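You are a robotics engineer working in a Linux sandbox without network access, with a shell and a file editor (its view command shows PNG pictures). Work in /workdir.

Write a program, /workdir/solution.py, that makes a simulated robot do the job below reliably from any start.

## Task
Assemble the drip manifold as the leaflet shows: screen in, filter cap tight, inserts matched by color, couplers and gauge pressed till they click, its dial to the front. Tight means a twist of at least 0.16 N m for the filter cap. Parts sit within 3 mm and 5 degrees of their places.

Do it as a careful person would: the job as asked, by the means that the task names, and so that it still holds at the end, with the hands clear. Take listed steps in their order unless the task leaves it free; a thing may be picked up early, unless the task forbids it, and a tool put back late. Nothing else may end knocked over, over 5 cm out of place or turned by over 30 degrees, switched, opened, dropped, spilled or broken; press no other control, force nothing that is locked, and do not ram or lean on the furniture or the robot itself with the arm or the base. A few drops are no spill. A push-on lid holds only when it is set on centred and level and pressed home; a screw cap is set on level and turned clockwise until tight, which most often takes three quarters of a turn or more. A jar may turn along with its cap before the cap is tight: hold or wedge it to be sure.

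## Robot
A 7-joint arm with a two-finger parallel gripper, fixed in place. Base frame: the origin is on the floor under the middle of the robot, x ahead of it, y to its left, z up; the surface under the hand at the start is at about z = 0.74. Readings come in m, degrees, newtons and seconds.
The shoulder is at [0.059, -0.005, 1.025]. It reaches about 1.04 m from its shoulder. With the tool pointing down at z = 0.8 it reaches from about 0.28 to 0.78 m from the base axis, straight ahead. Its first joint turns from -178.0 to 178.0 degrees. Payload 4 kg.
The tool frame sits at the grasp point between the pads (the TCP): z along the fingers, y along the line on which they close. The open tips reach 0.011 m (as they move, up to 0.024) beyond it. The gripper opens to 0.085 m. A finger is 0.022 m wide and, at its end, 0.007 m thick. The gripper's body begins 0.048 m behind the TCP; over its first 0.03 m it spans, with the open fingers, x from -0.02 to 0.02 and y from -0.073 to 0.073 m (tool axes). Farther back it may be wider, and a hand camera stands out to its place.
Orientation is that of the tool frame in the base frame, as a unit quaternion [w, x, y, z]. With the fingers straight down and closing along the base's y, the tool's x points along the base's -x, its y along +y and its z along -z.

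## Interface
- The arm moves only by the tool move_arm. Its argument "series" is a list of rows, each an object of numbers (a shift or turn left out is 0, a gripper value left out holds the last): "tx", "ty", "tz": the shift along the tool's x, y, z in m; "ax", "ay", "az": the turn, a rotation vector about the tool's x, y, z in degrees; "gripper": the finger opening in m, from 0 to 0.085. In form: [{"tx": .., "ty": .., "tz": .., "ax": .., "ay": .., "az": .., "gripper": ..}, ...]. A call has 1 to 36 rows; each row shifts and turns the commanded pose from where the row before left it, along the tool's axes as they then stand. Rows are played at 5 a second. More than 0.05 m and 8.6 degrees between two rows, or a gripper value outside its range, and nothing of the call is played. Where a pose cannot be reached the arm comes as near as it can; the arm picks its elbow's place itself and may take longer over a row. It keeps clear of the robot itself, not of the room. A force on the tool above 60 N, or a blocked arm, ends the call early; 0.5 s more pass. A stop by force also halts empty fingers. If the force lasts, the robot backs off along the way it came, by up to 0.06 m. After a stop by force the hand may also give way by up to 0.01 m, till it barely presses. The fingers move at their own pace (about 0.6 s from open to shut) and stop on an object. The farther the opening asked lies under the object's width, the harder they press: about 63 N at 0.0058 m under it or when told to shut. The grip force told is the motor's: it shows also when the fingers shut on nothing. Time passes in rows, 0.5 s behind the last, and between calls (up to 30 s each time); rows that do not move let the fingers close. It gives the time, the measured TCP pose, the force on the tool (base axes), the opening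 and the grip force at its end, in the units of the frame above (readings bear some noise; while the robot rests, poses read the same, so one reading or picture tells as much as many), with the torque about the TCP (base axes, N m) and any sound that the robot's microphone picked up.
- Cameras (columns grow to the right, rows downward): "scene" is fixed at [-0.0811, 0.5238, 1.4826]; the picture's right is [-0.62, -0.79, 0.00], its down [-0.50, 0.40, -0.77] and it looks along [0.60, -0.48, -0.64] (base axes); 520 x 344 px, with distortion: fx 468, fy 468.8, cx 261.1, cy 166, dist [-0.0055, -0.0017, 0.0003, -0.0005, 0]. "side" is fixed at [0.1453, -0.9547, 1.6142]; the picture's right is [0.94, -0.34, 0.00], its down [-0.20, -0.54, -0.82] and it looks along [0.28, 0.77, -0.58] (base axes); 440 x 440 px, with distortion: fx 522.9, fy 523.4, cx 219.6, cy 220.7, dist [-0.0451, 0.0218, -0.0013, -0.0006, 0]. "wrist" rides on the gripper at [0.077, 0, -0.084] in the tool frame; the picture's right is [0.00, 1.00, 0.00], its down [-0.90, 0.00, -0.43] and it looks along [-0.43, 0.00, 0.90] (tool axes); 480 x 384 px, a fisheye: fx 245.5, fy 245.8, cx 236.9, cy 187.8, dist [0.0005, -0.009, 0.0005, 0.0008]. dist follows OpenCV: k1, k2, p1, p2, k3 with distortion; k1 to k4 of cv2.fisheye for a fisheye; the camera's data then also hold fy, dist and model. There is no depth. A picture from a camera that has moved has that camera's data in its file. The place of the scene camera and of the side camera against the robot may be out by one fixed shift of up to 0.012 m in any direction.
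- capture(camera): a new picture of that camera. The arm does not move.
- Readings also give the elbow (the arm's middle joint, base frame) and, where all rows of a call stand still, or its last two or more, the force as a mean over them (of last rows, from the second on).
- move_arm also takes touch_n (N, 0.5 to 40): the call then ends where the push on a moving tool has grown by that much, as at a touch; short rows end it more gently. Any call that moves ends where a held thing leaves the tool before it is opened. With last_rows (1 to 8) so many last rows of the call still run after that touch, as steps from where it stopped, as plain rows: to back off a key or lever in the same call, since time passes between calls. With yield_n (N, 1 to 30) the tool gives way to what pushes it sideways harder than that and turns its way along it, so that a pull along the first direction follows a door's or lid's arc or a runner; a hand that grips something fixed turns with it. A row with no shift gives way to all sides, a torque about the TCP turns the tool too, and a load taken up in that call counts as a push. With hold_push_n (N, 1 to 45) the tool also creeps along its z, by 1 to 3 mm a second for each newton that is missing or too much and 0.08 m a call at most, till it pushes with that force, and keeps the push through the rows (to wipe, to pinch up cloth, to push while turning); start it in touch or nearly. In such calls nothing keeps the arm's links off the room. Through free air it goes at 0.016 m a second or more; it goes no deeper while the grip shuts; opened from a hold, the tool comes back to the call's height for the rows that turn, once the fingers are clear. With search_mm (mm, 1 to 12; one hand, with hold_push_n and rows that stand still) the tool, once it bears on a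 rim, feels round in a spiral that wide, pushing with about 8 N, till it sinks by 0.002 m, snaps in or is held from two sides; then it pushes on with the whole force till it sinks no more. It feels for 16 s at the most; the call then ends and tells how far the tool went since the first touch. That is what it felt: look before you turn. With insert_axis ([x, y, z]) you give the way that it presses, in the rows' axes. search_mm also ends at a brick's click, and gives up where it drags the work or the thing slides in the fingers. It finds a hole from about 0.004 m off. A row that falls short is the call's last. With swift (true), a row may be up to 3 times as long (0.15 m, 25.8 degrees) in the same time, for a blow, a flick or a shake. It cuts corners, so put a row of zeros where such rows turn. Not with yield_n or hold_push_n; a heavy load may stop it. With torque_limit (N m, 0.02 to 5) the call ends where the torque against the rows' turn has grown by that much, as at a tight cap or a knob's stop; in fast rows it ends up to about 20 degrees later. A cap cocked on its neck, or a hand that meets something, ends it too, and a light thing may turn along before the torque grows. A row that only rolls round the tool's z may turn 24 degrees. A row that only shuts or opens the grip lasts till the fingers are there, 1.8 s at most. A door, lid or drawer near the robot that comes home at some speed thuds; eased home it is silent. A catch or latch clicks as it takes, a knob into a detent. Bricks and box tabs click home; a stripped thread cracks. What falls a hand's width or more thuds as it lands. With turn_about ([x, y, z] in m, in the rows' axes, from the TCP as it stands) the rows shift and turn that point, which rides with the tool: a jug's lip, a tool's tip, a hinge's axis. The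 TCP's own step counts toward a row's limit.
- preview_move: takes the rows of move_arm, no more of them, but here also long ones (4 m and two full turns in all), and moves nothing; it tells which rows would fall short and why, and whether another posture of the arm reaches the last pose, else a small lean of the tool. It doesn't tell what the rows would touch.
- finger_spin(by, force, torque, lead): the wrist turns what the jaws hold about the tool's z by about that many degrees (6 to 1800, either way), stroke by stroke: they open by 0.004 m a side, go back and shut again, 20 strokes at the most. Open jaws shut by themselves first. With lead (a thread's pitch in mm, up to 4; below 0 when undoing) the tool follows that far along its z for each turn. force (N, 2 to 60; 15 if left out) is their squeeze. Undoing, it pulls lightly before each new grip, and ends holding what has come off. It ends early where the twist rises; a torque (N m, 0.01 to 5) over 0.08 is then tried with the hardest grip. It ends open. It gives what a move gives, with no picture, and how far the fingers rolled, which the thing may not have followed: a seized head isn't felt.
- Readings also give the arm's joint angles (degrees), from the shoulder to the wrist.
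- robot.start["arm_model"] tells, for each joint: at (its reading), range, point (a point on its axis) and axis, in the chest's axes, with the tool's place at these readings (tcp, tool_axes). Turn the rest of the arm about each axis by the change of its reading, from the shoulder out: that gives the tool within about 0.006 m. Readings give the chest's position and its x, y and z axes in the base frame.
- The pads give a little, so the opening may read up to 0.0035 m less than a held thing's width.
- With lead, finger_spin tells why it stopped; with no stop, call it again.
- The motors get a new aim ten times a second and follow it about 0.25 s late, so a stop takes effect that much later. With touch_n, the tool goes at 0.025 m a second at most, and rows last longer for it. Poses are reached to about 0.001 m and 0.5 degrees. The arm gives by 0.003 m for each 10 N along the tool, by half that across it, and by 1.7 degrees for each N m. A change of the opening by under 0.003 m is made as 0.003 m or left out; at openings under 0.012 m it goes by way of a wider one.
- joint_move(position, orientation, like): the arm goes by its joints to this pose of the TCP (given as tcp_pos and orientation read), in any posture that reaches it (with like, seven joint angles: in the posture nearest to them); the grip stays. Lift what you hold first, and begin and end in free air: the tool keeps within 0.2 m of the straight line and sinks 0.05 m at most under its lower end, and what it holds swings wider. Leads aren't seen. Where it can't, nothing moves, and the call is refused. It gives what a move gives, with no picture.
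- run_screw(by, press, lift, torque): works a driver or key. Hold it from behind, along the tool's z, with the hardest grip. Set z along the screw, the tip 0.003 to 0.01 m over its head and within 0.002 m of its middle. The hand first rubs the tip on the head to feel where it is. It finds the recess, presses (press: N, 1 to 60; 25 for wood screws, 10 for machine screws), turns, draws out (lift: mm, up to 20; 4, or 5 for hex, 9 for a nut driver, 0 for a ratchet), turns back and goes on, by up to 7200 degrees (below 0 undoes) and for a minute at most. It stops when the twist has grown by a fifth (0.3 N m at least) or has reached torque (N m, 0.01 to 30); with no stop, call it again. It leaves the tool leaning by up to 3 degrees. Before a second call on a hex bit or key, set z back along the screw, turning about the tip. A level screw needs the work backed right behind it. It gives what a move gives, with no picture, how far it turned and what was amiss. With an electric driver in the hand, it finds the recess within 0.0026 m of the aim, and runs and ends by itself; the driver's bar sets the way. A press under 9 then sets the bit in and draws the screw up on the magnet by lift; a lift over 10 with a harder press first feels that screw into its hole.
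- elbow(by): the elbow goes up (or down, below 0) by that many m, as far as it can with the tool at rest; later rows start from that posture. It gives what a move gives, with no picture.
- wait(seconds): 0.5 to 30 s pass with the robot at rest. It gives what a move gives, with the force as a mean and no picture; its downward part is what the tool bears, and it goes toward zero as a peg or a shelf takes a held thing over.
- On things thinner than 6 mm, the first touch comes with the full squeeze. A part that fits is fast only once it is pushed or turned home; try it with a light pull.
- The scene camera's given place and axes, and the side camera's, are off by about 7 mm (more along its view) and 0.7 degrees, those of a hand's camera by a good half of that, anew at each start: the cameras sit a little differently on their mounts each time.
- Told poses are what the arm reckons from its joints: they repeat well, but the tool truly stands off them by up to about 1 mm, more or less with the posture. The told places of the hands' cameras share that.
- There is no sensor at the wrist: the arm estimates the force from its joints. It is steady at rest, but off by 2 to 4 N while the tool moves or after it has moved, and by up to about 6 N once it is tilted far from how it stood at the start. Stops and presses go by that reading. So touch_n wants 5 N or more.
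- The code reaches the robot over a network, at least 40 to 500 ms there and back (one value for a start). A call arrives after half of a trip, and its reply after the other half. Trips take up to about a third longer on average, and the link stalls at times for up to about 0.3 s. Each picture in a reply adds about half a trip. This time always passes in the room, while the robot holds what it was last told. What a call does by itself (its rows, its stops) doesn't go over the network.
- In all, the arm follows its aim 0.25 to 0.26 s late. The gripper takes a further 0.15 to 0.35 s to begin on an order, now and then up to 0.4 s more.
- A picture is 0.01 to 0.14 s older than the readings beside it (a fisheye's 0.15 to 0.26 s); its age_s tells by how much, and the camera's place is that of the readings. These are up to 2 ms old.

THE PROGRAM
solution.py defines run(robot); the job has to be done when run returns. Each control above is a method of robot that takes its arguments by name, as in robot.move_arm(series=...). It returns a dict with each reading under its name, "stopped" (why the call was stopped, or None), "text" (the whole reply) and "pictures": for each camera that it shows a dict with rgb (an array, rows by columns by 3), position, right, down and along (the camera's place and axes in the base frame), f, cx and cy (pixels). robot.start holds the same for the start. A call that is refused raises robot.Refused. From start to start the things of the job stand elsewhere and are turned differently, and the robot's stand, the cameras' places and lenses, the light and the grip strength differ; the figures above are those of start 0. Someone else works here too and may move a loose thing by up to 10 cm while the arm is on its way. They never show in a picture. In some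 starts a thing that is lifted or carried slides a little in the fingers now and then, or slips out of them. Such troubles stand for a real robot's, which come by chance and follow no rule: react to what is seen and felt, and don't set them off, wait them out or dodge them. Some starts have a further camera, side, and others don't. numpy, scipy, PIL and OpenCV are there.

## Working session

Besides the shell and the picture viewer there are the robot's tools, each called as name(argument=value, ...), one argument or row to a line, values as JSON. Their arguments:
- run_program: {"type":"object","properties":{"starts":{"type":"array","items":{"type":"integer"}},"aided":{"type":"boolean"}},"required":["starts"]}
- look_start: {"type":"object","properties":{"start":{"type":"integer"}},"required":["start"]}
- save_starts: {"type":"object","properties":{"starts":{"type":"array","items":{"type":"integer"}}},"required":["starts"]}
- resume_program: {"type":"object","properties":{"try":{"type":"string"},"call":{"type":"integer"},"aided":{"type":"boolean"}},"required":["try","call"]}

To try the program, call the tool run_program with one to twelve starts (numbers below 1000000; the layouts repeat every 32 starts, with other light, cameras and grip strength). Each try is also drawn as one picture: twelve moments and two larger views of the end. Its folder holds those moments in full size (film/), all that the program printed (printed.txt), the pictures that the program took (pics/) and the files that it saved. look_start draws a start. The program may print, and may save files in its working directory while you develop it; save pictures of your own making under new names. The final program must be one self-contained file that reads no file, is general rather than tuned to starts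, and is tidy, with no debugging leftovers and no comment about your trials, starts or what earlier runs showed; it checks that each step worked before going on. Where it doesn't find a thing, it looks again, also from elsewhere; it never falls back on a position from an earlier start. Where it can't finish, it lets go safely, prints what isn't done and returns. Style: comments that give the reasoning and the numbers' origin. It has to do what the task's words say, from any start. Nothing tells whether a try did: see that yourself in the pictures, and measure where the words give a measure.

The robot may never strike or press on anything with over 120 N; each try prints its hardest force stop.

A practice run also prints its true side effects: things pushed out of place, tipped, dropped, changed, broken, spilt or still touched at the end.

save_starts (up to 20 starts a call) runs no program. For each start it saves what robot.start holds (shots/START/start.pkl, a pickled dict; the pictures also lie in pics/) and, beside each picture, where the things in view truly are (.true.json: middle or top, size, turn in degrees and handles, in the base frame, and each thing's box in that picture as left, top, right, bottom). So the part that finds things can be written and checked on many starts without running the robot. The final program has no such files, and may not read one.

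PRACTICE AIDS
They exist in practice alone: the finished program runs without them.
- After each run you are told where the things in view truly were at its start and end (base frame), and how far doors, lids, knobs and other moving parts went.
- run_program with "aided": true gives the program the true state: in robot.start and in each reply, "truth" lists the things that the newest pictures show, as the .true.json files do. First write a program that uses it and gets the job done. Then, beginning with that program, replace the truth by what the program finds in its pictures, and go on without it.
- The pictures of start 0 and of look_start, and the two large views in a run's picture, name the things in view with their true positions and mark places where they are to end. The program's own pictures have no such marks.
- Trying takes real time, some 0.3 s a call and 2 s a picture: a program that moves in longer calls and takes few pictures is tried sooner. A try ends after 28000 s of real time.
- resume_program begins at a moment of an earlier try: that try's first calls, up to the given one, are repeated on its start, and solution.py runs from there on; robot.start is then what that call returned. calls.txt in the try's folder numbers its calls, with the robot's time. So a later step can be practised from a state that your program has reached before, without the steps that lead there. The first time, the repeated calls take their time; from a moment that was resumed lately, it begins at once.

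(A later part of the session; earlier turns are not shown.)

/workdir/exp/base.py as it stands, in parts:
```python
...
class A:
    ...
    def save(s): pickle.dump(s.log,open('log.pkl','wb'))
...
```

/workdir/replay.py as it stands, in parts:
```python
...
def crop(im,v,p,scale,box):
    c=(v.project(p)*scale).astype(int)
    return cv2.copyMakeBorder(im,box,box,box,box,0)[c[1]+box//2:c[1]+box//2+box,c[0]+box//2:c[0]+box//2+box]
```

```bash
cd /workdir && ls src && cat src/h_job.py
```

```text
a_arm.py
b_cam.py
c_fit.py
d_things.py
e_see.py
f_move.py
g_plan.py
h_job.py


# ---- The job

ATTEMPTS = 10  # for one step; a slip or a moved part costs one or two
CAP_TORQUE = 0.26  # N m; 0.16 is asked for, and the wrist's twist is only an estimate
CAP_PITCH = 3.0  # mm a turn
# Places to look from, in the manifold's frame: the TCP, the camera's bearing and the hand's lean.
HIGH_VIEWS = [(-0.2, -0.03, 0.32, 180, -10), (0.3, -0.03, 0.32, 0, -10)]
# Opposite bearings and leans tell the camera's shift on its mount from a shift of the manifold.
LOW_VIEWS = [(0.33, 0, 0.17, 0, -10), (0.12, 0, 0.16, 0, 20), (-0.08, 0, 0.16, 0, -20), (-0.2, 0, 0.17, 0, -10),
             (0.03, -0.02, 0.17, 90, 0), (-0.25, 0, 0.17, 180, -10), (-0.1, 0, 0.16, 180, 20), (0.08, 0, 0.16, 180, -20),
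             (0.28, 0, 0.17, 180, -10)]


class Job:
    def __init__(self, robot):
        self.robot, self.arm = robot, Arm(robot)
        self.bench = self.planner = self.held = None
        self.steps = []  # what is left to do: a kind of part and its port
        self.last_seen = {}  # where each kind of part went missing
        self.tried = []  # where the hand has gone for the part of the present step

    # Looking

    def look_from(self, p, R, blocks):
        """A picture from this pose or the nearest one within reach, in a list; empty if the hand can't get there."""
        pose = self.arm.raised(p, R, p[2])
        if pose is None:
            return []
        try:
            self.arm.travel(*pose[:2], blocks)
        except Trouble:
            return []
        return [self.arm.mask_load(self.arm.look())]

    def tour(self, manifold, places, blocks):
        return [view for x, y, z, side, lean in places
                for view in self.look_from(manifold.point(x, y, z), hand(manifold.yaw + side, lean), blocks)]

    def find_manifold(self, blocks):
        """The manifold and a picture from above it. The first pictures give hints; else the hand looks all round."""
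        first = [self.arm.view(p) if camera == "wrist" else View(p) for camera, p in self.robot.start["pictures"].items()]
        hints = [guess.p for guess in (rough_manifold(view, TABLE) for view in first) if guess]
        hints += [0.55 * heading(degrees) + TABLE * UP for degrees in (0, 40, 80, -40, -80)]
        self.arm.grip(0.085)
        for _ in range(len(hints) + 4):
            if not hints:
                break
            place = hints.pop(0)
            for view in self.look_from(place - 0.06 * heading(bearing(place)) + 0.32 * UP, hand(bearing(place), -15), blocks):
                guess = rough_manifold(view, TABLE)
                if guess and np.linalg.norm(guess.p - place) > 0.1:
                    hints.insert(0, guess.p)
                elif guess:
                    manifold, _, agree = calibrate(guess, [view], self.arm.mount, (12, 8, 5, 3, 2))
                    if agree > 0.45:
                        return manifold, view
        raise Trouble("the manifold was not found")

    def survey(self):
        """Finds the manifold, the things round it and the parts, and calibrates the hand camera on the way."""
        unknown = [layer(TABLE + 0.28)]  # the leaflet, the tallest thing, is 0.265 m high
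        manifold, view = self.find_manifold(unknown)
        views = [view] + self.tour(manifold, HIGH_VIEWS, unknown)
        views += self.tour(manifold, LOW_VIEWS, find_leaflet(views, manifold) + [layer(TABLE + 0.1)])
        manifold, self.arm.mount, agree = calibrate(manifold, views, self.arm.mount, (10, 6, 4, 3, 2, 2))
        if agree < 0.4:
            raise Trouble("the pictures of the manifold don't agree")
        self.bench = Bench(manifold, find_leaflet(views, manifold) + find_hose(views, manifold))
        self.planner = Planner(self.arm.kinematics, self.bench)
        self.steps = ([(SCREEN, FILTER_X), (CAP, FILTER_X)] + [(INSERTS[c], x) for c, x in zip(manifold.colours, OUTLETS_X)]
                      + [(COUPLER, x) for x in OUTLETS_X] + [(GAUGE, GAUGE_X)])
        self.bench.update([kind for kind, _ in self.steps], views)

    def find(self, kind):
        """A loose part of this kind, the nearest first. One that is missing is looked for, as it may lie in the way."""
        manifold, kinds = self.bench.manifold, [kind for kind, _ in self.steps]
        x, y, _ = (self.last_seen.get(kind, manifold.p) - manifold.p) @ manifold.R
        # Round where it went missing; then along the table, nearest first, in front of the manifold and behind it.
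        tours = [[(x, min(y, 0.05), 0.2, side, -10) for side in (0, 90, 180)]]
        tours += [[(along, -0.12, 0.2, 0, -10), (along, 0.04, 0.2, 90, 0), (along, -0.04, 0.2, 180, -10)]
                  for along in sorted(np.arange(-0.45, 0.5, 0.15), key=lambda along: abs(along - x))]
        while len(known := [part for part in self.bench.parts if part.kind is kind]) < kinds.count(kind) and tours:
            self.arm.grip(0.085)
            self.bench.update(kinds, self.tour(manifold, tours.pop(0), self.bench.travel_blocks()))
        if not known:
            raise Hopeless(f"the {kind.name} was not found")
        return min(known, key=lambda part: np.linalg.norm(part.p[:2]))

    def confirm(self, part):
        """The part as a new picture shows it. Someone may have moved it."""
        self.bench.forget(part)
        self.last_seen[part.kind] = part.middle
        seen = refine(part, [self.arm.look()], (8, 5, 3, 2, 2), up=0.0005 if part.rest in part.kind.rests else 0.002)
        # An empty spot scores next to nothing. A part that is half hidden scores too low to be placed by this picture.
        if seen.score < 0.15:
            raise Trouble(f"the {part.kind.name} is not where it was")
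        self.bench.parts.append(seen if seen.score > 0.3 else part)
        return self.bench.parts[-1]

    def relocate(self):
        """Finds the manifold anew, as it isn't fixed to the table either."""
        old, table = self.bench.manifold, self.bench.table
        places = [(0.1, 0, 0.27, 0, -10), (0, 0, 0.27, 90, 0), (-0.05, 0, 0.27, 180, -10)]
        views = self.tour(old, places, self.bench.fixtures + [layer(table + 0.13)])
        guesses = [old] + [old.at(guess.p, guess.yaw) for guess in (rough_manifold(view, table) for view in views) if guess]
        fits = [calibrate(guess, views, self.arm.mount, (12, 8, 5, 3, 2, 2), doubt=0.01) for guess in guesses if views]
        manifold, _, agree = max(fits, key=lambda fit: fit[2], default=(None, None, 0))
        if agree > 0.35:
            self.bench.manifold = manifold

    def inspect(self, kind, x):
        """The part that sits in this port, at the height and turn that a picture from the side shows, or None."""
        self.arm.grip(0.085)
        # Never along the manifold, where the next port could be taken for the part. The dial is seen from the front.
        sides, views = [270, 320, 220, 90, 40] if kind is GAUGE else [90, 40, 140, 320, 220], []
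        while sides and len(views) < 3:
            manifold = self.bench.manifold
            guesses = [Part(kind, kind.in_port, manifold.point(x, 0, height + kind.length / 2), manifold.yaw + yaw)
                       for height in np.arange(kind.home, kind.mouth, 0.006)
                       for yaw in range(0, 360, 20 if kind is GAUGE else 360)]
            blocks = self.bench.travel_blocks() + guesses[-1].blocks()
            for view in self.tour(manifold, [(x, 0, kind.mouth + kind.length + 0.015, sides.pop(0), 20)], blocks):
                views.append(view)
                bare = copy.copy(view)
                bare.cover([kind.in_port.shape.skin @ part.R.T + part.p for part in guesses], 4)
                shift = port_shift(manifold, x, bare)
                if shift is None:
                    self.relocate()
                    continue
                likely = sorted((part.moved(*shift) for part in guesses), key=lambda part: -part.match(view))[:6]
                # The shadow under a part can pass for its foot, so a fit that has it stand out wins a near tie.
                seen = max((refine(part, [view], (5, 3, 2, 2), across=0.0003, up=0.004) for part in likely),
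                           key=lambda part: part.score + 0.15 * (part.p[2] > self.bench.table + kind.home + 0.004))
                if seen.score > 0.4:
                    return seen.moved(*-shift)
        return find_askew(kind, self.bench.manifold, x, views) if len(views) > 1 else None

    # Handling

    def rise(self):
        self.arm.rise(self.bench.travel_blocks())

    def hold(self, grasp):
        self.held, self.arm.load = grasp, grasp.points() if grasp else np.zeros((0, 3))

    def check_hold(self):
        """The fingers shut if the part has slipped out. One that hangs askew is kept till it can be put down."""
        held, width = self.held, self.arm.opening
        if not held.suits(width):
            self.hold(Grasp(held.kind, held.R, held.p, width, min(width + 0.016, 0.085)) if width > 0.003 else None)
            self.last_seen[held.kind] = self.arm.p
            raise Trouble(f"the {held.kind.name} is not in the fingers as it should be")

    def take(self, part, grasp):
        """Comes down on the part with open fingers and closes them. It is looked at from above and again from close by."""
        arm = self.arm
        arm.grip(grasp.opening)
        p, R = grasp.tool(part.R, part.p)
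        arm.travel(hover(p, R, arm.body(), self.bench.travel_blocks()), R, self.bench.travel_blocks())
        part = self.confirm(part)
        p, R = grasp.tool(part.R, part.p)
        arm.glide(np.array([*p[:2], arm.p[2]]), R)
        if arm.glide(p, R, TOUCH) and arm.p[2] > p[2] + 0.003:
            self.bench.forget(part)
            raise Trouble(f"the hand met something on its way to the {part.kind.name}")
        part = self.confirm(part)
        p, R = grasp.tool(part.R, part.p)
        if np.linalg.norm(p - arm.p) > 0.001:
            arm.glide(p, R, TOUCH)
        arm.grip(0)
        self.bench.forget(part)
        if not grasp.suits(arm.opening):
            arm.grip(grasp.opening)
            raise Trouble(f"the fingers missed the {part.kind.name}")
        # The jaws centre the part and square it; along the pads it stays where it was seen.
        foot = (part.p - arm.p) @ arm.R
        self.hold(grasp.moved(np.r_[(foot - grasp.p) * [1, 0, 1], 0, 0, 0]))

    def look_in_hand(self):
        """Follows a slide of the part in the fingers. Returns the picture with the part masked."""
        view, fits = self.arm.look(), []
        self.check_hold()
        # A fit reaches about 6 mm, so longer slides down the pads are tried too. They count 0.25 less,
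        # as some stretch of an outline finds an edge anywhere. A right fit has about half of it on edges, or more.
        for slide, doubt in ((0, 0), (0.006, 0.25), (0.012, 0.25)):
            agree, grasp = self.held.moved(np.r_[-slide * view.tool[2] * [1, 0, 1], 0, 0, 0]).fitted(view)
            fits.append((agree - doubt, grasp))
        agree, grasp = max(fits, key=lambda fit: fit[0])
        if agree < 0.4:
            raise Trouble(f"the {grasp.kind.name} has swung round in the fingers")
        self.hold(grasp)
        return self.arm.mask_load(view)

    def carry(self, poses):
        """Lifts the held part and brings it over the best of these poses, which is returned."""
        pose = self.planner.best_place(self.held, poses)[1]
        if pose is None:
            raise Trouble(f"there is no way to set the {self.held.kind.name} down")
        self.rise()
        self.check_hold()
        p, R = self.held.tool(*pose)
        blocks = self.bench.travel_blocks()
        try:
            self.arm.travel(hover(p, R, self.arm.body(), blocks) + SIGHT_GAP * UP, R, blocks)
        finally:
            self.check_hold()
        return pose

    def lower(self, R, foot, further):
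        """Brings the held part straight down to this pose, or `further` till it is felt. Returns how far its foot stays above."""
        arm, (p, tool) = self.arm, self.held.tool(R, foot)
        arm.glide(np.array([*p[:2], arm.p[2]]), tool)
        # The arm gives by 3 mm for 10 N, so aiming that much too low is a gentle way to meet something.
        felt = arm.glide(p - 0.003 * UP, tool, TOUCH)
        if further and not felt and arm.p[2] < p[2] - 0.002:
            arm.glide(p - further * UP, tool, TOUCH)
        self.check_hold()
        return arm.p[2] - p[2]

    def let_go(self):
        kind, arm = self.held.kind, self.arm
        foot, R = arm.p + arm.R @ self.held.p, arm.R @ self.held.R
        arm.grip(self.held.opening)
        self.hold(None)
        arm.rise(self.bench.travel_blocks() + [solid.block(R, foot) for solid in kind.shape.solids])

    def set_down(self, rests):
        """Puts the held part on the table in front of the manifold, to be found and taken anew."""
        kind = self.held.kind
        poses = [pose for rest in rests for pose in self.bench.table_poses(kind, rest)]
        R, foot = self.carry(poses)
        self.lower(R, foot, 0.02)
        self.let_go()
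        self.last_seen[kind] = foot

    def free_hand(self):
        """After a trouble: what is still held goes on the table, at worst right below, and the hand gets clear."""
        try:
            if self.held:
                self.set_down(self.held.kind.rests)
        except (Trouble, self.robot.Refused) as trouble:
            print(f"  {trouble}")
        if self.held:
            self.arm.glide(np.array([*self.arm.p[:2], self.bench.table]), touch=TOUCH)
            self.let_go()
        self.rise()

    def nudge(self, part):
        """Moves a part along the table with the shut fingertips."""
        arm, blocks, plan = self.arm, self.bench.travel_blocks(), self.planner.best_nudge(part)
        if plan is None:
            self.bench.forget(part)
            raise Trouble(f"the {part.kind.name} can't be reached")
        p, R, stroke, on_top = plan
        arm.grip(0.085)
        arm.travel(hover(p, R, arm.body(), blocks), R, blocks)
        seen = self.confirm(part)
        self.bench.forget(seen)
        p = p + seen.middle - part.middle
        arm.grip(0)
        if on_top:
            arm.glide(p - 0.005 * UP, R, TOUCH)
            arm.slide(stroke, 8)
        elif not arm.glide(p, R, TOUCH):
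            arm.glide(p + stroke, R, TOUCH)
        self.rise()

    def shift(self, part):
        """Moves a part that can't be taken to its port from where it is: it is laid down nearer by, or else nudged."""
        for rest in part.kind.stages:
            if plan := self.planner.best_grasp(part, self.bench.table_poses(part.kind, rest)):
                self.take(*plan)
                return self.set_down([rest])
        return self.nudge(part)

    def fetch(self, kind, x):
        """Ends holding a part in a way that suits the port."""
        for _ in range(4):
            part = self.find(kind)
            misses = sum(np.linalg.norm(part.middle - spot) < 0.01 for spot in self.tried)
            self.tried.append(part.middle)
            # After two failures on one spot, it probably doesn't lie quite as it seems to.
            if misses % 3 == 2 and part.rest is not kind.in_holder:
                self.nudge(part)
            elif plan := self.planner.best_grasp(part, self.bench.port_poses(kind, x)):
                return self.take(*plan)
            else:
                self.shift(part)
        raise Trouble(f"the {kind.name} can't be gripped to suit its port")

    def seat(self, x):
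        """Sets the held part into its port, by sight and then by feel. If both fail, the manifold may have moved."""
        kind = self.held.kind
        # Up to half the port's depth, what it stays short by is a slide in the fingers; feeling round would drag the manifold.
        slack = np.clip((kind.mouth - kind.release) / 2, 0.003, 0.007)
        for _ in range(3):
            R, foot = self.carry(self.bench.port_poses(kind, x))
            self.arm.clicked = False
            shift = port_shift(self.bench.manifold, x, self.look_in_hand())
            if shift is not None:
                short = self.lower(R, foot + shift, 0.009 if kind.release == kind.seat else 0)
                if short > slack:
                    self.arm.push(10, search_mm=5)
                    self.check_hold()
                    short = self.arm.p[2] - self.held.tool(R, foot + shift)[0][2]
                # A part that has sunk 6 mm below its seat is beside the port, or no longer points into it.
                if kind.seat - kind.release - 0.006 < short < slack + 0.001:
                    return
            self.relocate()
        raise Trouble(f"the {kind.name} won't go into its port")

    def unscrew(self):
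        """Till the fingers end shut on the cap, which means that it has come off."""
        for _ in range(3):
            self.arm.read(self.robot.finger_spin(by=-720, force=40, lead=-CAP_PITCH))
            if self.arm.opening < CAP.width + 0.003:
                break
        self.check_hold()

    def screw_tight(self):
        """The thread has three turns. Returns whether the twist rose to the torque."""
        for _ in range(3):
            reply = self.arm.read(self.robot.finger_spin(by=720, force=20, torque=CAP_TORQUE, lead=CAP_PITCH))
            if "torque" in (reply["stopped"] or ""):
                return True
        return False

    def press_on_top(self, top):
        """With the shut fingertips, for a fit that takes more force than the pads' friction can pass on."""
        arm, touching = self.arm, top + fingertip(0) * UP
        arm.glide(touching + 0.012 * UP)
        arm.grip(0)
        felt = arm.glide(touching - 0.008 * UP, touch=TOUCH)
        for force in (32, 44, 53):  # a push fit takes up to 45 N, and the reading may be 4 N out
            if felt and not arm.clicked:
                arm.press(force)
        arm.glide(touching + 0.02 * UP)

    def fasten(self):
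        """Turns or presses the held part home and lets it go. Returns whether it was felt or heard to be fast."""
        arm, kind = self.arm, self.held.kind
        top = arm.p + arm.R @ (self.held.p + kind.length * self.held.R[:, 2])
        if kind is CAP:
            fast = self.screw_tight()
        elif kind.seat == kind.home:
            arm.push(12)
            fast = True
        else:
            arm.press(20)
            fast = arm.clicked
        self.let_go()
        if not fast and kind is not CAP:
            self.press_on_top(top)
            fast = arm.clicked
        return fast

    def sits_right(self, part, height):
        """Within 2.5 mm of this height over the table and 4 degrees of the manifold's axes (3 and 5 are allowed)."""
        off = max(abs(wrap(part.yaw - self.bench.manifold.yaw)), abs(part.slope))
        return part.p[2] < self.bench.table + height + 0.0025 and off < 4

    def attempt(self, kind, x, placed, anew):
        """One go at a step. A part that is `placed` in its port is gripped straight and, if need be, set in `anew`."""
        if placed:
            plan = self.planner.best_grasp(placed)
            if plan is None:
                raise Trouble(f"the {kind.name} can't be gripped in its port")
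            self.bench.parts.append(placed)
            self.take(*plan)
            if anew and kind is CAP:
                self.unscrew()
        else:
            self.fetch(kind, x)
        if anew:
            self.seat(x)
        if self.held.lean < 5:
            return self.fasten()
        self.let_go()
        return True if kind.seat == kind.home else None

    def install(self, kind, x):
        """Goes on till a picture shows the part at home, and it was felt or heard to be fast."""
        placed, anew, self.tried = None, True, []
        for _ in range(ATTEMPTS):
            fast = None
            try:
                fast = self.attempt(kind, x, placed, anew)
            except (Trouble, self.robot.Refused) as trouble:
                print(f"  {trouble}")
                self.free_hand()
            placed = self.inspect(kind, x)
            if placed and fast and self.sits_right(placed, kind.home):
                return
            # Only a part that sits well and has yet to be fastened stays in.
            anew = not (placed and fast is None and self.sits_right(placed, kind.seat))
        raise Hopeless(f"the {kind.name} could not be fitted")

    def do(self):
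        for _ in range(3):
            try:
                self.survey()
                break
            except Trouble as trouble:
                print(f"  {trouble}")
        else:
            raise Hopeless("the bench could not be made out")
        while self.steps:
            kind, x = self.steps[0]
            self.install(kind, x)
            self.bench.manifold.add(*self.steps.pop(0))
            print(f"{kind.name} fitted")

    def withdraw(self):
        """Ends with empty fingers, 0.2 m over the table."""
        if self.bench:
            self.free_hand()
            self.arm.rise([layer(self.bench.table + 0.2)])


def run(robot):
    job = Job(robot)
    try:
        job.do()
    except (Hopeless, Trouble, robot.Refused) as trouble:
        print(f"Stopped, as {trouble}. Not done: {', '.join(kind.name for kind, _ in job.steps) or 'the whole job'}.")
    finally:
        job.withdraw()
```

```bash
cd /workdir && python - <<'E'
from PIL import Image, ImageDraw
import glob
fs=sorted(glob.glob('runs/036_start700030/pics/*wrist.png'))[-20:]
W,H=360,288
im=Image.new('RGB',(W*5,H*4))
for i,f in enumerate(fs):
    a=Image.open(f).resize((W,H)); ImageDraw.Draw(a).text((4,4),f.split('/')[-1],fill='yellow')
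    im.paste(a,((i%5)*W,(i//5)*H))
im.save('m700030.png')
E
```

```text
(no output)
```

View /workdir/m700030.png

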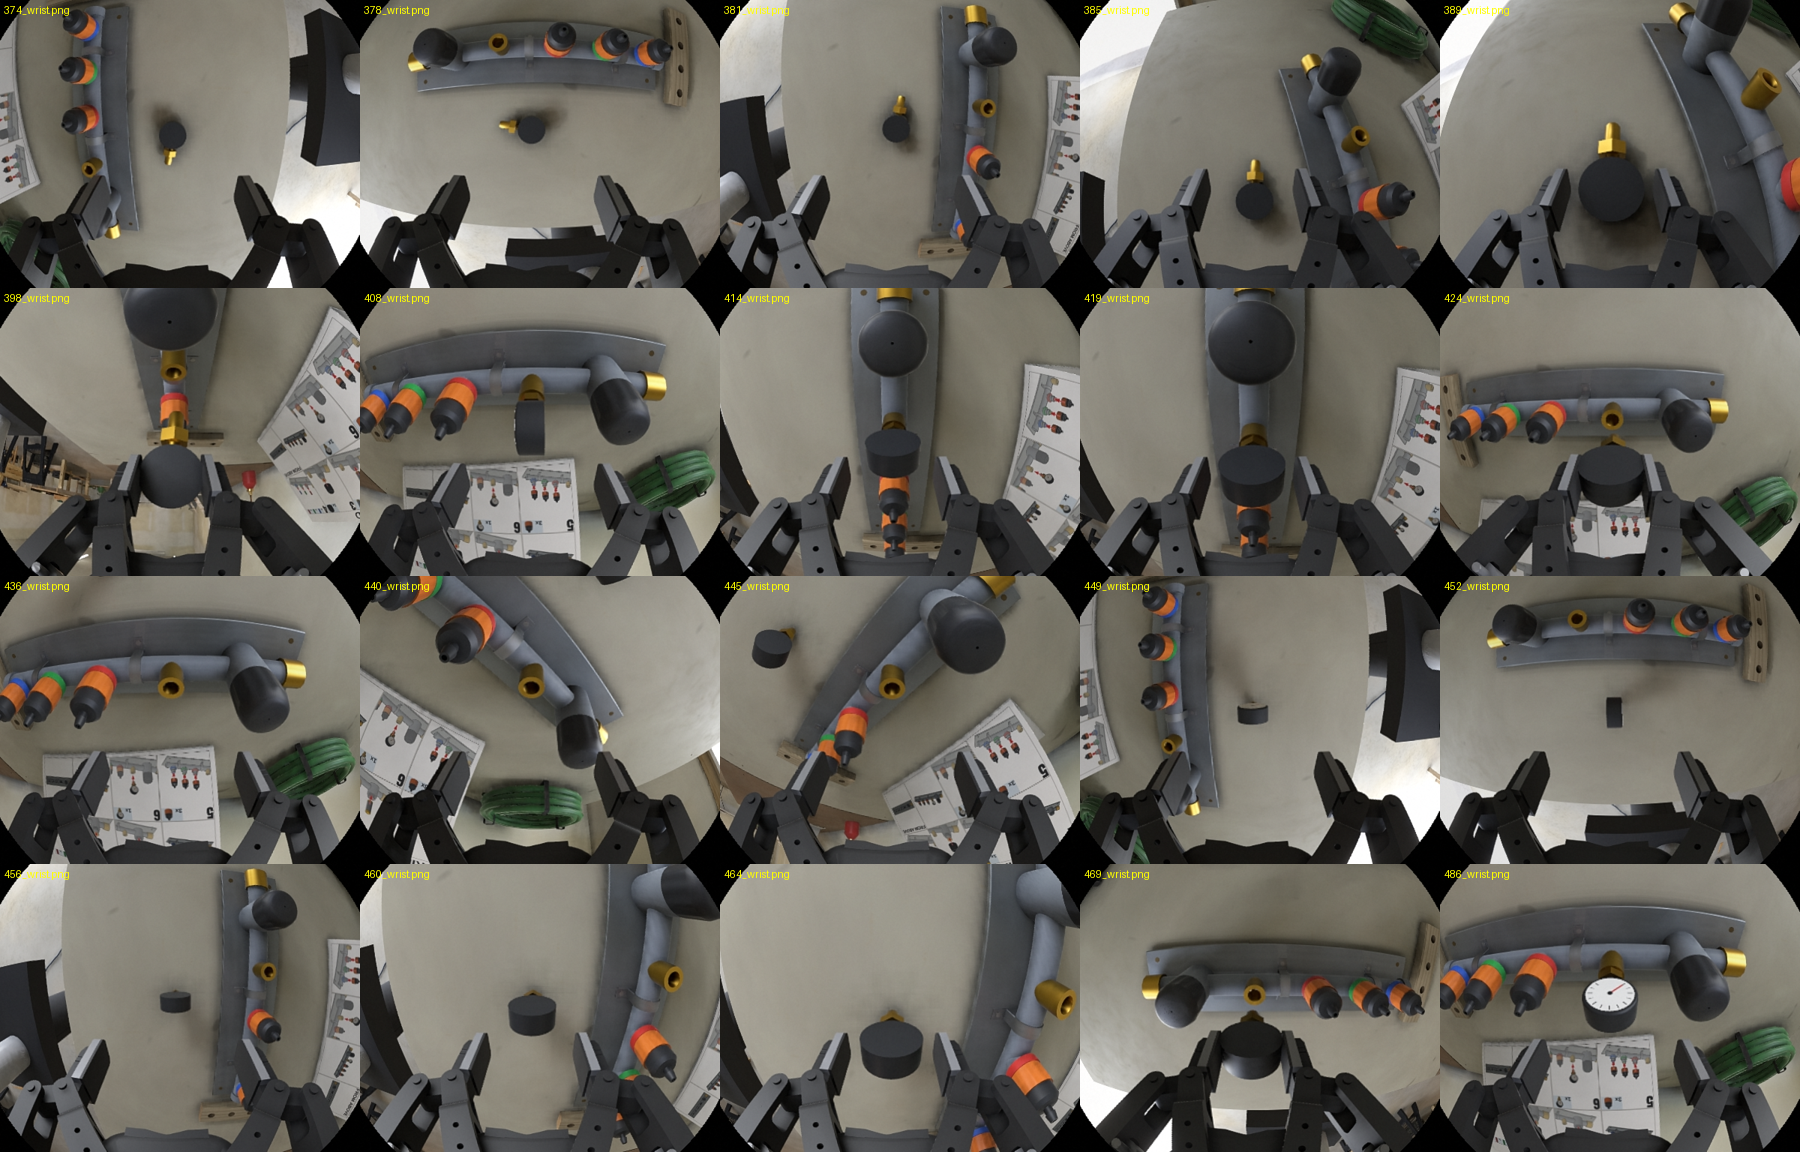

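```bash
cd /workdir && python - <<'E'
from PIL import Image, ImageDraw
fs=['runs/036_start700030/pics/%d_wrist.png'%k for k in (342,349,419,424,464,469)]
im=Image.new('RGB',(600*3,500*2))
for i,f in enumerate(fs):
    a=Image.open(f).crop((120,130,360,330)).resize((600,500),Image.LANCZOS); ImageDraw.Draw(a).text((4,4),f.split('/')[-1],fill='yellow')
    im.paste(a,((i//2)*600,(i%2)*500))
im.save('m700030b.png')
E
cat src/g_plan.py; ls *.py; cat build.sh
```

```text
# ---- Planning

class Bench:
    """What stands on the table, as far as it has been seen."""

    def __init__(self, manifold, fixtures):
        self.manifold, self.fixtures, self.table = manifold, fixtures, manifold.p[2]
        self.parts, self.holder = [], []

    def others(self, part):
        return [other for other in self.parts if not np.allclose(other.middle, part.middle)]

    def forget(self, part):
        self.parts = self.others(part)

    def blocks(self, but=None):
        loose = [block for part in (self.others(but) if but else self.parts) for block in part.blocks()]
        return self.manifold.blocks() + self.fixtures + self.holder + loose

    def supports(self):
        return [self.manifold.plate()] + self.holder

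    def travel_blocks(self):
        return self.blocks() + [layer(self.table + LOOSE_HEIGHT)]

    def plausible(self, point):
        return np.linalg.norm(point - self.manifold.p) < 0.7 and all(block.distance(point) > 0 for block in self.fixtures)

    def update(self, kinds, views):
        """Takes the loose parts from these pictures. Old finds vie with the new, weakly if they ought to have shown."""
        ranked = [(part.score, part) for part in detect(kinds, views, self)]
        ranked += [(old.score - (1 if sum(view.faces(old.middle) for view in views) >= 2 else 0.1), old) for old in self.parts]
        self.parts, wanted = [], list(kinds)
        for _, part in sorted(ranked, key=lambda entry: -entry[0]):
            if part.kind in wanted and part.fits_between([block for other in self.parts for block in other.blocks()]):
                wanted.remove(part.kind)
                self.parts.append(part)
        # The holder, 190 by 50 by 22 mm, has the gauge 72 mm from its middle and the inserts in a row before the dial.
        held = [part for part in self.parts if part.rest is part.kind.in_holder]
        for gauge in [part for part in held if part.kind is GAUGE]:
            row = -0.03 * gauge.R[:, 1]
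            row = row + sum(part.p - gauge.p for part in held if unit(row) @ unit(part.p - gauge.p + 1e-9) > 0.97)
            centre = np.array([*gauge.p[:2], self.table + 0.011]) + 0.072 * heading(bearing(row))
            self.holder = [Block(turn(UP, bearing(row)), centre, [0.097, 0.027, 0.011])]

    def port_poses(self, kind, x):
        """The axes, foot and cost for a part in its port. A gauge whose dial isn't to the front has to be turned later."""
        foot = self.manifold.point(x, 0, kind.release)
        return [(self.manifold.R @ turn(UP, yaw), foot, 6 if yaw and kind is GAUGE else 0) for yaw in range(0, 360, 15)]

    def table_poses(self, kind, rest):
        """The same on the freest spot in front of the manifold. A part lies along it, so the wrist can lean either way."""
        spots = [self.manifold.point(x, y, rest.height) for x in np.arange(-0.14, 0.15, 0.02) for y in (-0.11, -0.125, -0.14)]
        spot = max(spots, key=lambda spot: min(min(block.distance(spot) for block in self.blocks()), 0.075)
                   - 0.03 * np.linalg.norm(spot - self.manifold.p))
        turns = [self.manifold.R @ turn(UP, yaw) @ rest.R @ turn(UP, spin)
                 for yaw in ((90, -90) if rest.turns else [0]) for spin in ([0] if kind is GAUGE else range(0, 360, 15))]
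        return [(R, spot - R[:, 2] * kind.length / 2, 0) for R in turns]


class Grasp:
    """A part's axes and foot in the tool frame, its width between the pads, and the opening that they come with."""

    def __init__(self, kind, R, p, width, opening):
        self.kind, self.R, self.p, self.width, self.opening = kind, R, p, width, opening
        self.lean = math.degrees(math.acos(np.clip(-R[2, 2], -1, 1)))

    def suits(self, opening):
        """The opening may read 3.5 mm under a held thing's width."""
        return -0.004 < opening - self.width < 0.003

    def points(self):
        return self.kind.shape.skin @ self.R.T + self.p

    def tool(self, R, p):
        """The TCP and the tool's axes that give the part the axes R and the foot p."""
        return p - R @ self.R.T @ self.p, R @ self.R.T

    def moved(self, x):
        """Shifted by x[:3] and turned by the rotation vector x[3:] about the spot where the pads bear."""
        axis, R = self.R[:, 2], cv2.Rodrigues(np.array(x[3:], float))[0]
        pivot = self.p + axis * (axis @ ((fingertip(self.width) - 0.009) * UP - self.p))
        return Grasp(self.kind, R @ self.R, pivot + x[:3] + R @ (self.p - pivot), self.width, self.opening)

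    def fitted(self, view):
        """The share of the part's outline that lies on edges of this picture, and the grasp that fits them best."""
        def sights(x):
            moved = self.moved(x)
            return [(self.kind.shape, view, view.tool @ moved.R, view.tcp + view.tool @ moved.p)]

        # A part can pivot between the pads, and the gauge can also roll on its rim.
        spin = np.hypot([0.01, 0.04, 0.01], 0.05 * self.R[:, 1] * (self.kind is GAUGE))
        x, agree = fit_edges(sights, np.zeros(6), [0.001, 0.0005, 0.002, *spin])
        return agree, self.moved(x)


# Where a part may bear on the pads: across them and back from their tips (m), and what that costs against a deep,
# central hold. A leaning hand needs the pads' corners for thin parts, or the tips would meet the table.
PADS = [(0, 0.009, 0), (0, 0.006, 0.4), (0.005, 0.005, 1), (-0.005, 0.005, 1), (0.007, 0.003, 2), (-0.007, 0.003, 2)]
PLAYS = [(0.016, 0), (0.008, 2.5)]  # how much wider than a part the fingers come, and the cost of less room for error


def slant_cost(R):
    """Grows as the tool leaves the vertical, and faster as its jaws leave the level."""
    tilt, roll = math.degrees(math.acos(np.clip(-R[2, 2], -1, 1))), math.degrees(math.asin(min(abs(R[2, 1]), 1)))
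    return (tilt / 32) ** 2 + (roll / 12) ** 2 if tilt < 63 and roll < 31 else np.inf


def ways_to_hold(kind, leans):
    """The part's axes in the tool frame, where on its axis the pads bear, its width there, and what speaks against it."""
    for side in range(0, 360, 90 if kind is GAUGE else 15):
        # The jaws close across the part's axis. The gauge is taken by its rim, and by its faces only if need be.
        width, cost = (0.02, 6) if kind is GAUGE and side % 180 == 0 else (kind.width, 0)
        for lean, (rank, hold) in itertools.product(leans, enumerate(kind.holds)):
            # A part that is set in at a slant has to be gripped anew before it is pressed or turned.
            yield hand(side, lean).T, hold, width, cost + 3 * rank + (1.5 if lean else 0)
        if kind.reversible:  # its flat ends serve to lift it away from a wall
            yield turn(X, 90) @ turn(UP, side), kind.length / 2, kind.length, 3


class Planner:
    """Chooses how to hold a part, so that the hand can come straight down both where it is and where it goes."""

    def __init__(self, kinematics, bench):
        self.kinematics, self.bench = kinematics, bench

    def pose_cost(self, p, R, blocks, grasp=None, laden=False):
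        """How crowded and how awkward a pose is with this grasp, or with shut fingers; inf where it can't be taken."""
        body = np.vstack([hand_points(round(1000 * opening)) for opening in ((grasp.width, grasp.opening) if grasp else [0])])
        points = body @ R.T + p
        if (self.kinematics.stretch(p + 0.03 * UP, R) > MOST_STRETCH or points[:, 2].min() < self.bench.table + 0.0015
                or (room := gaps(points, blocks)).min() < 0.0015):
            return np.inf
        # The hand also has to get there from the height at which it travels, with or without the part. 4 mm are to spare.
        top = hover(p, R, np.vstack([body, grasp.points()]) if laden else body, blocks + [layer(self.bench.table + LOOSE_HEIGHT)])
        top = top + max(SIGHT_GAP * laden + 0.004, p[2] + 0.04 - top[2]) * UP
        high = self.kinematics.posture(top, R)
        if high is None or (low := self.kinematics.posture(p, R)) is None or np.abs(high - low).max() > 45:
            return np.inf
        crowding = np.sum((np.maximum(0.012 - room, 0) / 0.005) ** 2)
        strain = (max(self.kinematics.stretch(top, R) - 0.955, 0) / 0.015) ** 2
        return crowding + strain + (low[6] / 200) ** 2 + (low[4] / 80) ** 2 + abs(low[2]) / 80

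    def best_place(self, grasp, poses):
        """The cost and the best one of these poses for a part that is held so."""
        best, blocks = (np.inf, None), self.bench.blocks()
        options = [(slant_cost(grasp.tool(R, p)[1]) + extra, R, p) for R, p, extra in poses]
        for cost, R, p in sorted(options, key=lambda option: option[0]):
            if cost < best[0]:
                cost += self.pose_cost(*grasp.tool(R, p), blocks, grasp, laden=True)
                best = min(best, (cost, (R, p)), key=lambda option: option[0])
        return best

    def best_grasp(self, part, poses=None):
        """The best reading of the part and grasp to take it to one of these poses, or None. Without poses: a straight hold."""
        kind, options = part.kind, []
        for reading in part.readings():
            for R, hold, width, cost in ways_to_hold(kind, range(-180, 180, 10) if poses else [0]):
                cost += slant_cost(reading.R @ R.T)
                for (across, bite, shallow), (play, tight) in itertools.product(PADS, PLAYS) if cost < np.inf else ():
                    foot = np.array([across, 0, fingertip(width) - bite]) - hold * R[:, 2]
                    options.append((cost + shallow + tight, reading, Grasp(kind, R, foot, width, min(width + play, 0.085))))
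        least, best, places, blocks = np.inf, None, {}, self.bench.blocks(but=part)
        for cost, reading, grasp in sorted(options, key=lambda option: option[0]):
            # Grasps that differ only by a turn of a round part about its axis have the same cost where it goes.
            key = tuple(np.r_[grasp.R.ravel() if kind is GAUGE else grasp.R[:, 2], grasp.p, grasp.opening].round(4))
            if cost + places.get(key, 0) >= least:
                continue
            p, R = grasp.tool(reading.R, reading.p)
            cost += self.pose_cost(p, R, blocks, grasp, laden=bool(poses))
            opened = hand_points(round(1000 * grasp.opening)) @ R.T + p
            if cost >= least or any(gaps(opened + dz * UP, part.blocks()).min() < 0.002 for dz in (0, 0.01, 0.02)):
                continue
            if key not in places:
                places[key] = self.best_place(grasp, poses)[0] if poses else 0
            if cost + places[key] < least:
                least, best = cost + places[key], (reading, grasp)
        return best

    def best_nudge(self, part):
        """For a part that can't be gripped: a pose for the shut fingertips, their stroke, and whether they are on top of it."""
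        bench, skin = self.bench, part.skin()
        blocks = bench.blocks(but=part)
        top = np.array([*(part.p + part.kind.holds[-1] * part.R[:, 2])[:2], skin[:, 2].max()])
        low = np.array([*top[:2], max(skin[:, 2].min(), bench.table) + 0.004])

        def room(way):
            return min(gaps(skin + way, blocks).min(), 0.04)

        # The way runs into nothing, and ends with more room and, if that can be had, nearer to the front of the manifold.
        walls = [bearing(box.R[:, 0]) + quarter for box in bench.supports() for quarter in range(0, 360, 90)]
        ways = [length * heading(degrees) for degrees in [*range(0, 360, 20), *walls] for length in (0.03, 0.06)]
        ways = [way for way in ways if min(room(share * way) for share in (0.25, 0.5, 0.75, 1)) > min(room(0), 0) - 0.002]
        ways.sort(key=lambda way: 0.5 * np.linalg.norm(top + way - bench.manifold.point(0, -0.12, 0)) - room(way))
        options = []
        for on_top, (rank, way) in itertools.product((False, True), enumerate(ways[:10])):
            # A shove from behind is surer than a pull by friction. It starts 5 mm off; the tips measure 22 by 14 mm.
            ahead = unit(way)
            spot = top if on_top else low - ahead * (((low - skin) @ ahead).max() + 0.016)
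            for side, lean, share in itertools.product(range(0, 360, 45), (0, -20, 20, -40, 40), (0, -0.5, 0.5, -1, 1)):
                R, aside = hand(bearing(way) + side, lean), share * (0.005 if on_top and side % 180 != 90 else 0.009)
                # A leaning hand bears with the tips' lower edge.
                p = spot + aside * np.cross(UP, ahead) - R @ [0.011 * np.sign(lean), 0, fingertip(0)]
                cost = abs(lean) / 10 + 100 * abs(aside) + 0.1 * rank + 1.5 * on_top
                options.append((cost, p, R, way if on_top else way + 0.005 * ahead, on_top))
        for _, p, R, stroke, on_top in sorted(options, key=lambda option: option[0]):
            if (self.pose_cost(p, R, blocks if on_top else blocks + part.blocks()) < np.inf
                    and all(self.pose_cost(p + share * stroke, R, blocks) < np.inf for share in (0.33, 0.67, 1))):
                return p, R, stroke, on_top
        return None
ba.py
dev.py
final_solution.py
geo_man.py
geo_parts.py
mk_held.py
mk_lost.py
mont.py
rect.py
refit.py
replay.py
rerun.py
show.py
solution.py
stats.py
t.py
t2.py
t_2148.py
t_askew.py
t_dry.py
t_found.py
t_held.py
t_held2.py
t_held3.py
t_lost.py
t_plan.py
t_rough.py
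t_stress.py
t_survey.py
t_survey2.py
t_void.py
tools_truth.py
#!/bin/bash
# ./build.sh final | dev | drop SEED "{chances}" | NAME
cd /workdir
case "$1" in
  final) cat src/*.py > solution.py;;
  dev) cat src/*.py exp/log.py exp/trace.py > solution.py;;
  drop) (cat src/*.py exp/log.py exp/trace.py exp/drop.py; echo "SEED = $2; CHANCE = $3") > solution.py;;
  drop2) (cat src/*.py exp/log.py exp/trace.py exp/drop2.py; echo "SEED = $2; DROPS = $3") > solution.py;;
  *) cat src/*.py exp/$1.py exp/log.py exp/trace.py > solution.py;;
esac
python3 -c "import solution"
```

View /workdir/m700030b.png

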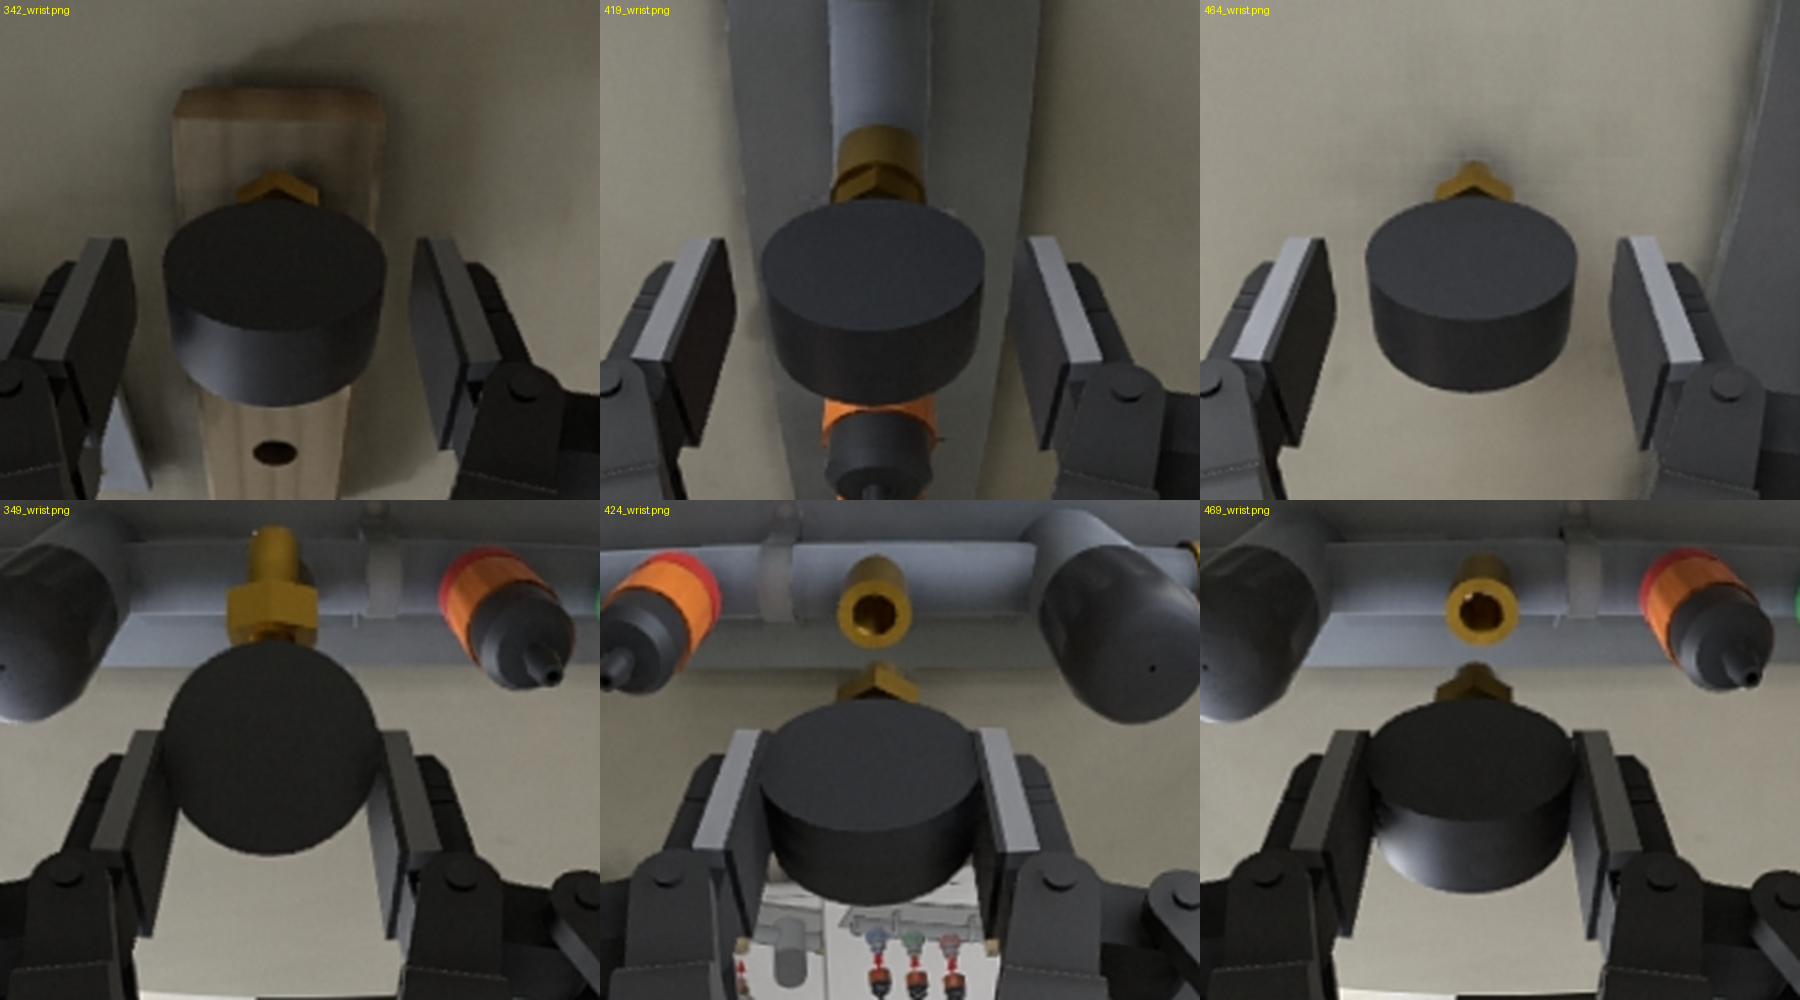

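```bash
cd /workdir && cat t_held3.py; echo ------; cat mk_held.py; echo ------; cat replay.py; echo -----; cat rerun.py; echo ----; cat t_2148.py; ls exp; ls runs/036_start700030/pics | head; cat runs/036_start700030/pics/424_wrist.json
```

```text
from t_held import *
import collections
def fits(g,v):
    down=(-UP@v.tool)*[1,0,1]; out=[]
    for d in (0,.006,.012):
        a,h=g.moved(np.r_[d*down,0,0,0]).fitted(v); out.append((a,h.kind.shape.match(v,v.tool@h.R,v.tcp+v.tool@h.p),d>0,h))
    return out
data=[]
for c,v,g in cases():
    s,h=g.fitted(v); down=(-UP@v.tool)*[1,0,1]
    for name,x in dict(nom=np.zeros(6),down5=np.r_[-.005*down,0,0,0],down9=np.r_[-.009*down,0,0,0],down13=np.r_[-.013*down,0,0,0],sw25=[0,0,-.005,0,.44,0],sw_25=[0,0,-.005,0,-.44,0],sw50=[0,0,-.01,0,.87,0],sw_50=[0,0,-.01,0,-.87,0]).items():
        data.append((name[:2],c['kind'].split()[-1],[(a,m,sl,err(k,h)) for a,m,sl,k in fits(g.moved(np.array(x,float)),v)]))
c=pickle.load(open('held_swing.pkl','rb'))[0]; v=View(c['pic'],c['mount']); v.cover([p@v.tool.T+v.tcp for p in fingers(.0419)],4); g=Grasp(GAUGE,c['R'],c['p'],.042,.058)
real=fits(g,v); print([(round(a,2),round(m,2)) for a,m,_,_ in real])
for label,f,thr in [('a-.25',lambda a,m,s:a-.25*s,.3),('a-.3',lambda a,m,s:a-.3*s,.3),('am-.15',lambda a,m,s:a*m-.15*s,.25),('am-.2',lambda a,m,s:a*m-.2*s,.25),('am-.25',lambda a,m,s:a*m-.25*s,.25)]:
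    R=collections.defaultdict(list)
    for name,k,F in data:
        a,m,s,e=max(F,key=lambda t:f(*t[:3])); sc=f(a,m,s); bad=e[0]>4 or e[1]>8
        R[name].append((sc<thr,bad,sc,k=='gauge'))
    out=label
    for name,r in R.items():
        r=np.array(r,float); rej,bad,ga=r[:,0]>0,r[:,1]>0,r[:,3]>0
        out+=' | %s rejected %d, bad kept %d (gauge %d) of %d'%(name,rej.sum(),(bad&~rej).sum(),(bad&~rej&ga).sum(),len(r))+(' min %.2f'%r[:,2].min() if name=='no' else '')
    print(out,'| real %.2f'%max(f(*t[:3]) for t in real))
------
import sys,glob,pickle
from replay import Replay,End
out=[]
for d in sys.argv[2:]:
    L=pickle.load(open(f'runs/{d}/log.pkl','rb')); ns={}
    src=open(f'runs/{d}/solution.py').read()
    exec(src,ns); Job=ns['Job']; old=Job.look_in_hand
    def hook(j,old=old):
        r=old(j); h=j.held; pic=j.robot.log[-1][2]['pictures']['wrist']
        out.append(dict(run=d,call=len(j.robot.log)-1,pic=pic,mount=j.arm.mount.copy(),arm_opening=j.arm.opening,kind=h.kind.name,R=h.R,p=h.p,width=h.width,opening=h.opening))
        return r
    Job.look_in_hand=hook
    job=Job(ns['Logged'](Replay(L,10**6)))
    try: job.do()
    except Exception as e: print(d,'ended',repr(e)[:80])
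    print(d,len(out),flush=True)
    pickle.dump(out,open(sys.argv[1],'wb'))
------
# replays a logged run offline with the run's own solution.py (or the current one), calling hook(job, name, index) at wrapped methods
from dev import *
class End(Exception): pass
class Replay:
    class Refused(Exception): pass
    def __init__(s,L,stop=None): s.L=L; s.i=0; s.start=L[0][2]; s.stop=stop or len(L)
    def __getattr__(s,name):
        def call(**kw):
            s.i+=1
            if s.i>=s.stop or s.L[s.i][0]!=name: raise End((s.i,name))
            if isinstance(s.L[s.i][2],str): raise s.Refused(s.L[s.i][2])
            return s.L[s.i][2]
        return call
def mount_of(run,s):
    L=runlog(run,s); n=int([l for l in open((glob.glob(f'/workdir/runs/{run}*_start{s}/trace.txt')+glob.glob(f'/workdir/runs/{run}*_start{s}/printed.txt'))[0]) if 'survey' in l][0].split(']')[0].split('[')[1])
    V=pics(L[:n+1]); m=rough_manifold(V[0],0.74); m,_,_=calibrate(m,V[:1],np.zeros(6),(12,8,5,3,2)); m,mount,_=calibrate(m,V,np.zeros(6),(10,6,4,3,2,2))
    return L,m,mount
def view_at(L,i,mount=None):
    op=[r['opening'] for _,_,r in L[:i] if isinstance(r,dict) and 'opening' in r][-1]
    v=View(L[i][2]['pictures']['wrist'],mount); v.cover([f@v.tool.T+v.tcp for f in fingers(min(op,0.085))],4); v.truth=L[i][2].get('truth'); return v
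def true_part(v,kind):
    T=[t for t in v.truth if t['name']==kind.name.replace(' insert',' flow insert')]
    t=min(T,key=lambda t:np.linalg.norm(t['centre']-v.tcp))
    return Part(kind,kind.lying,t['centre'],t['yaw']+180) if t['tilt']>45 else Part(kind,kind.standing,t['centre'],t['yaw'])
def crop(im,v,p,scale,box):
    c=(v.project(p)*scale).astype(int)
    return cv2.copyMakeBorder(im,box,box,box,box,0)[c[1]+box//2:c[1]+box//2+box,c[0]+box//2:c[0]+box//2+box]
-----
# replays a run with its own solution.py up to call index `stop`; returns the namespace and the job
import glob,pickle
from replay import Replay,End
def rerun(run,s,stop):
    d=glob.glob(f'/workdir/runs/{run}_start{s}')[0]; L=pickle.load(open(d+'/log.pkl','rb')); ns={}
    exec(open(d+'/solution.py').read(),ns)
    job=ns['Job'](ns['Logged'](Replay(L,stop)))
    try: job.do()
    except End as e: print('ended at',e)
    return ns,job,L
----
from t_held import *
import json,glob
from PIL import Image
def load(f):
    d=json.load(open(f[:-4]+'.json')); d['rgb']=np.array(Image.open(f).convert('RGB')); return d
fs=sorted(glob.glob('runs/031_start2148/pics/*_wrist.png'))
V=[View(load(f)) for f in fs[1:13]]
for v in V: v.cover([p@v.tool.T+v.tcp for p in fingers(0.085)],4)
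m=Manifold([0.64,0.14,0.74],-90,('red','green','blue')); m,mount,a=calibrate(m,V,np.zeros(6),(10,6,4,3,2,2)); print(m.p,mount,a)
pic=load('runs/031_start2148/pics/379_wrist.png')
for side in (0,180):
    R=hand(side+90).T; g=Grasp(GAUGE,R,np.array([0,0,fingertip(.042)-.009])-.05*R[:,2],.042,.058)
    print(side,g.R[:,1])
    if g.R[0,1]>0: pickle.dump([dict(run='031',call=379,pic=pic,mount=mount,arm_opening=.0419,kind=GAUGE.name,R=g.R,p=g.p,width=.042,opening=.058)],open('held_swing.pkl','wb'))
c=pickle.load(open('held_swing.pkl','rb'))[0]; v=View(pic,mount); v.cover([p@v.tool.T+v.tcp for p in fingers(.0419)],4); g=Grasp(GAUGE,c['R'],c['p'],.042,.058)
print('plain',g.refined(v)[0],g.match(v))
riv=[g.moved(np.array([dx,0,dz,0,np.radians(a),0])) for a in range(-90,91,10) for dx in (0,) for dz in (0,)]
for r in riv: s,h=r.refined(v,3); print('%.0f match %.2f score %.2f lean %.0f'%(r.lean,r.match(v),s,h.lean),(1000*(h.p+.05*h.R[:,2])).round(1))
base.py
calib.py
drop.py
drop2.py
ends.py
log.py
mech1.py
mech2.py
mech3.py
press.py
redo.py
survey.py
swing.py
torque.py
trace.py
000_scene.json
000_scene.png
000_side.json
000_side.png
000_wrist.json
000_wrist.png
005_wrist.json
005_wrist.png
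009_wrist.json
009_wrist.png
{"position": [0.513, 0.1864, 0.9981], "right": [-0.0001, 1.0, 0.0036], "down": [0.9038, -0.0015, 0.428], "along": [0.428, 0.0033, -0.9038], "f": 245.5, "cx": 236.9, "cy": 187.8, "fy": 245.8, "dist": [0.0005, -0.009, 0.0005, 0.0008], "model": "fisheye", "age_s": 0.19}
```

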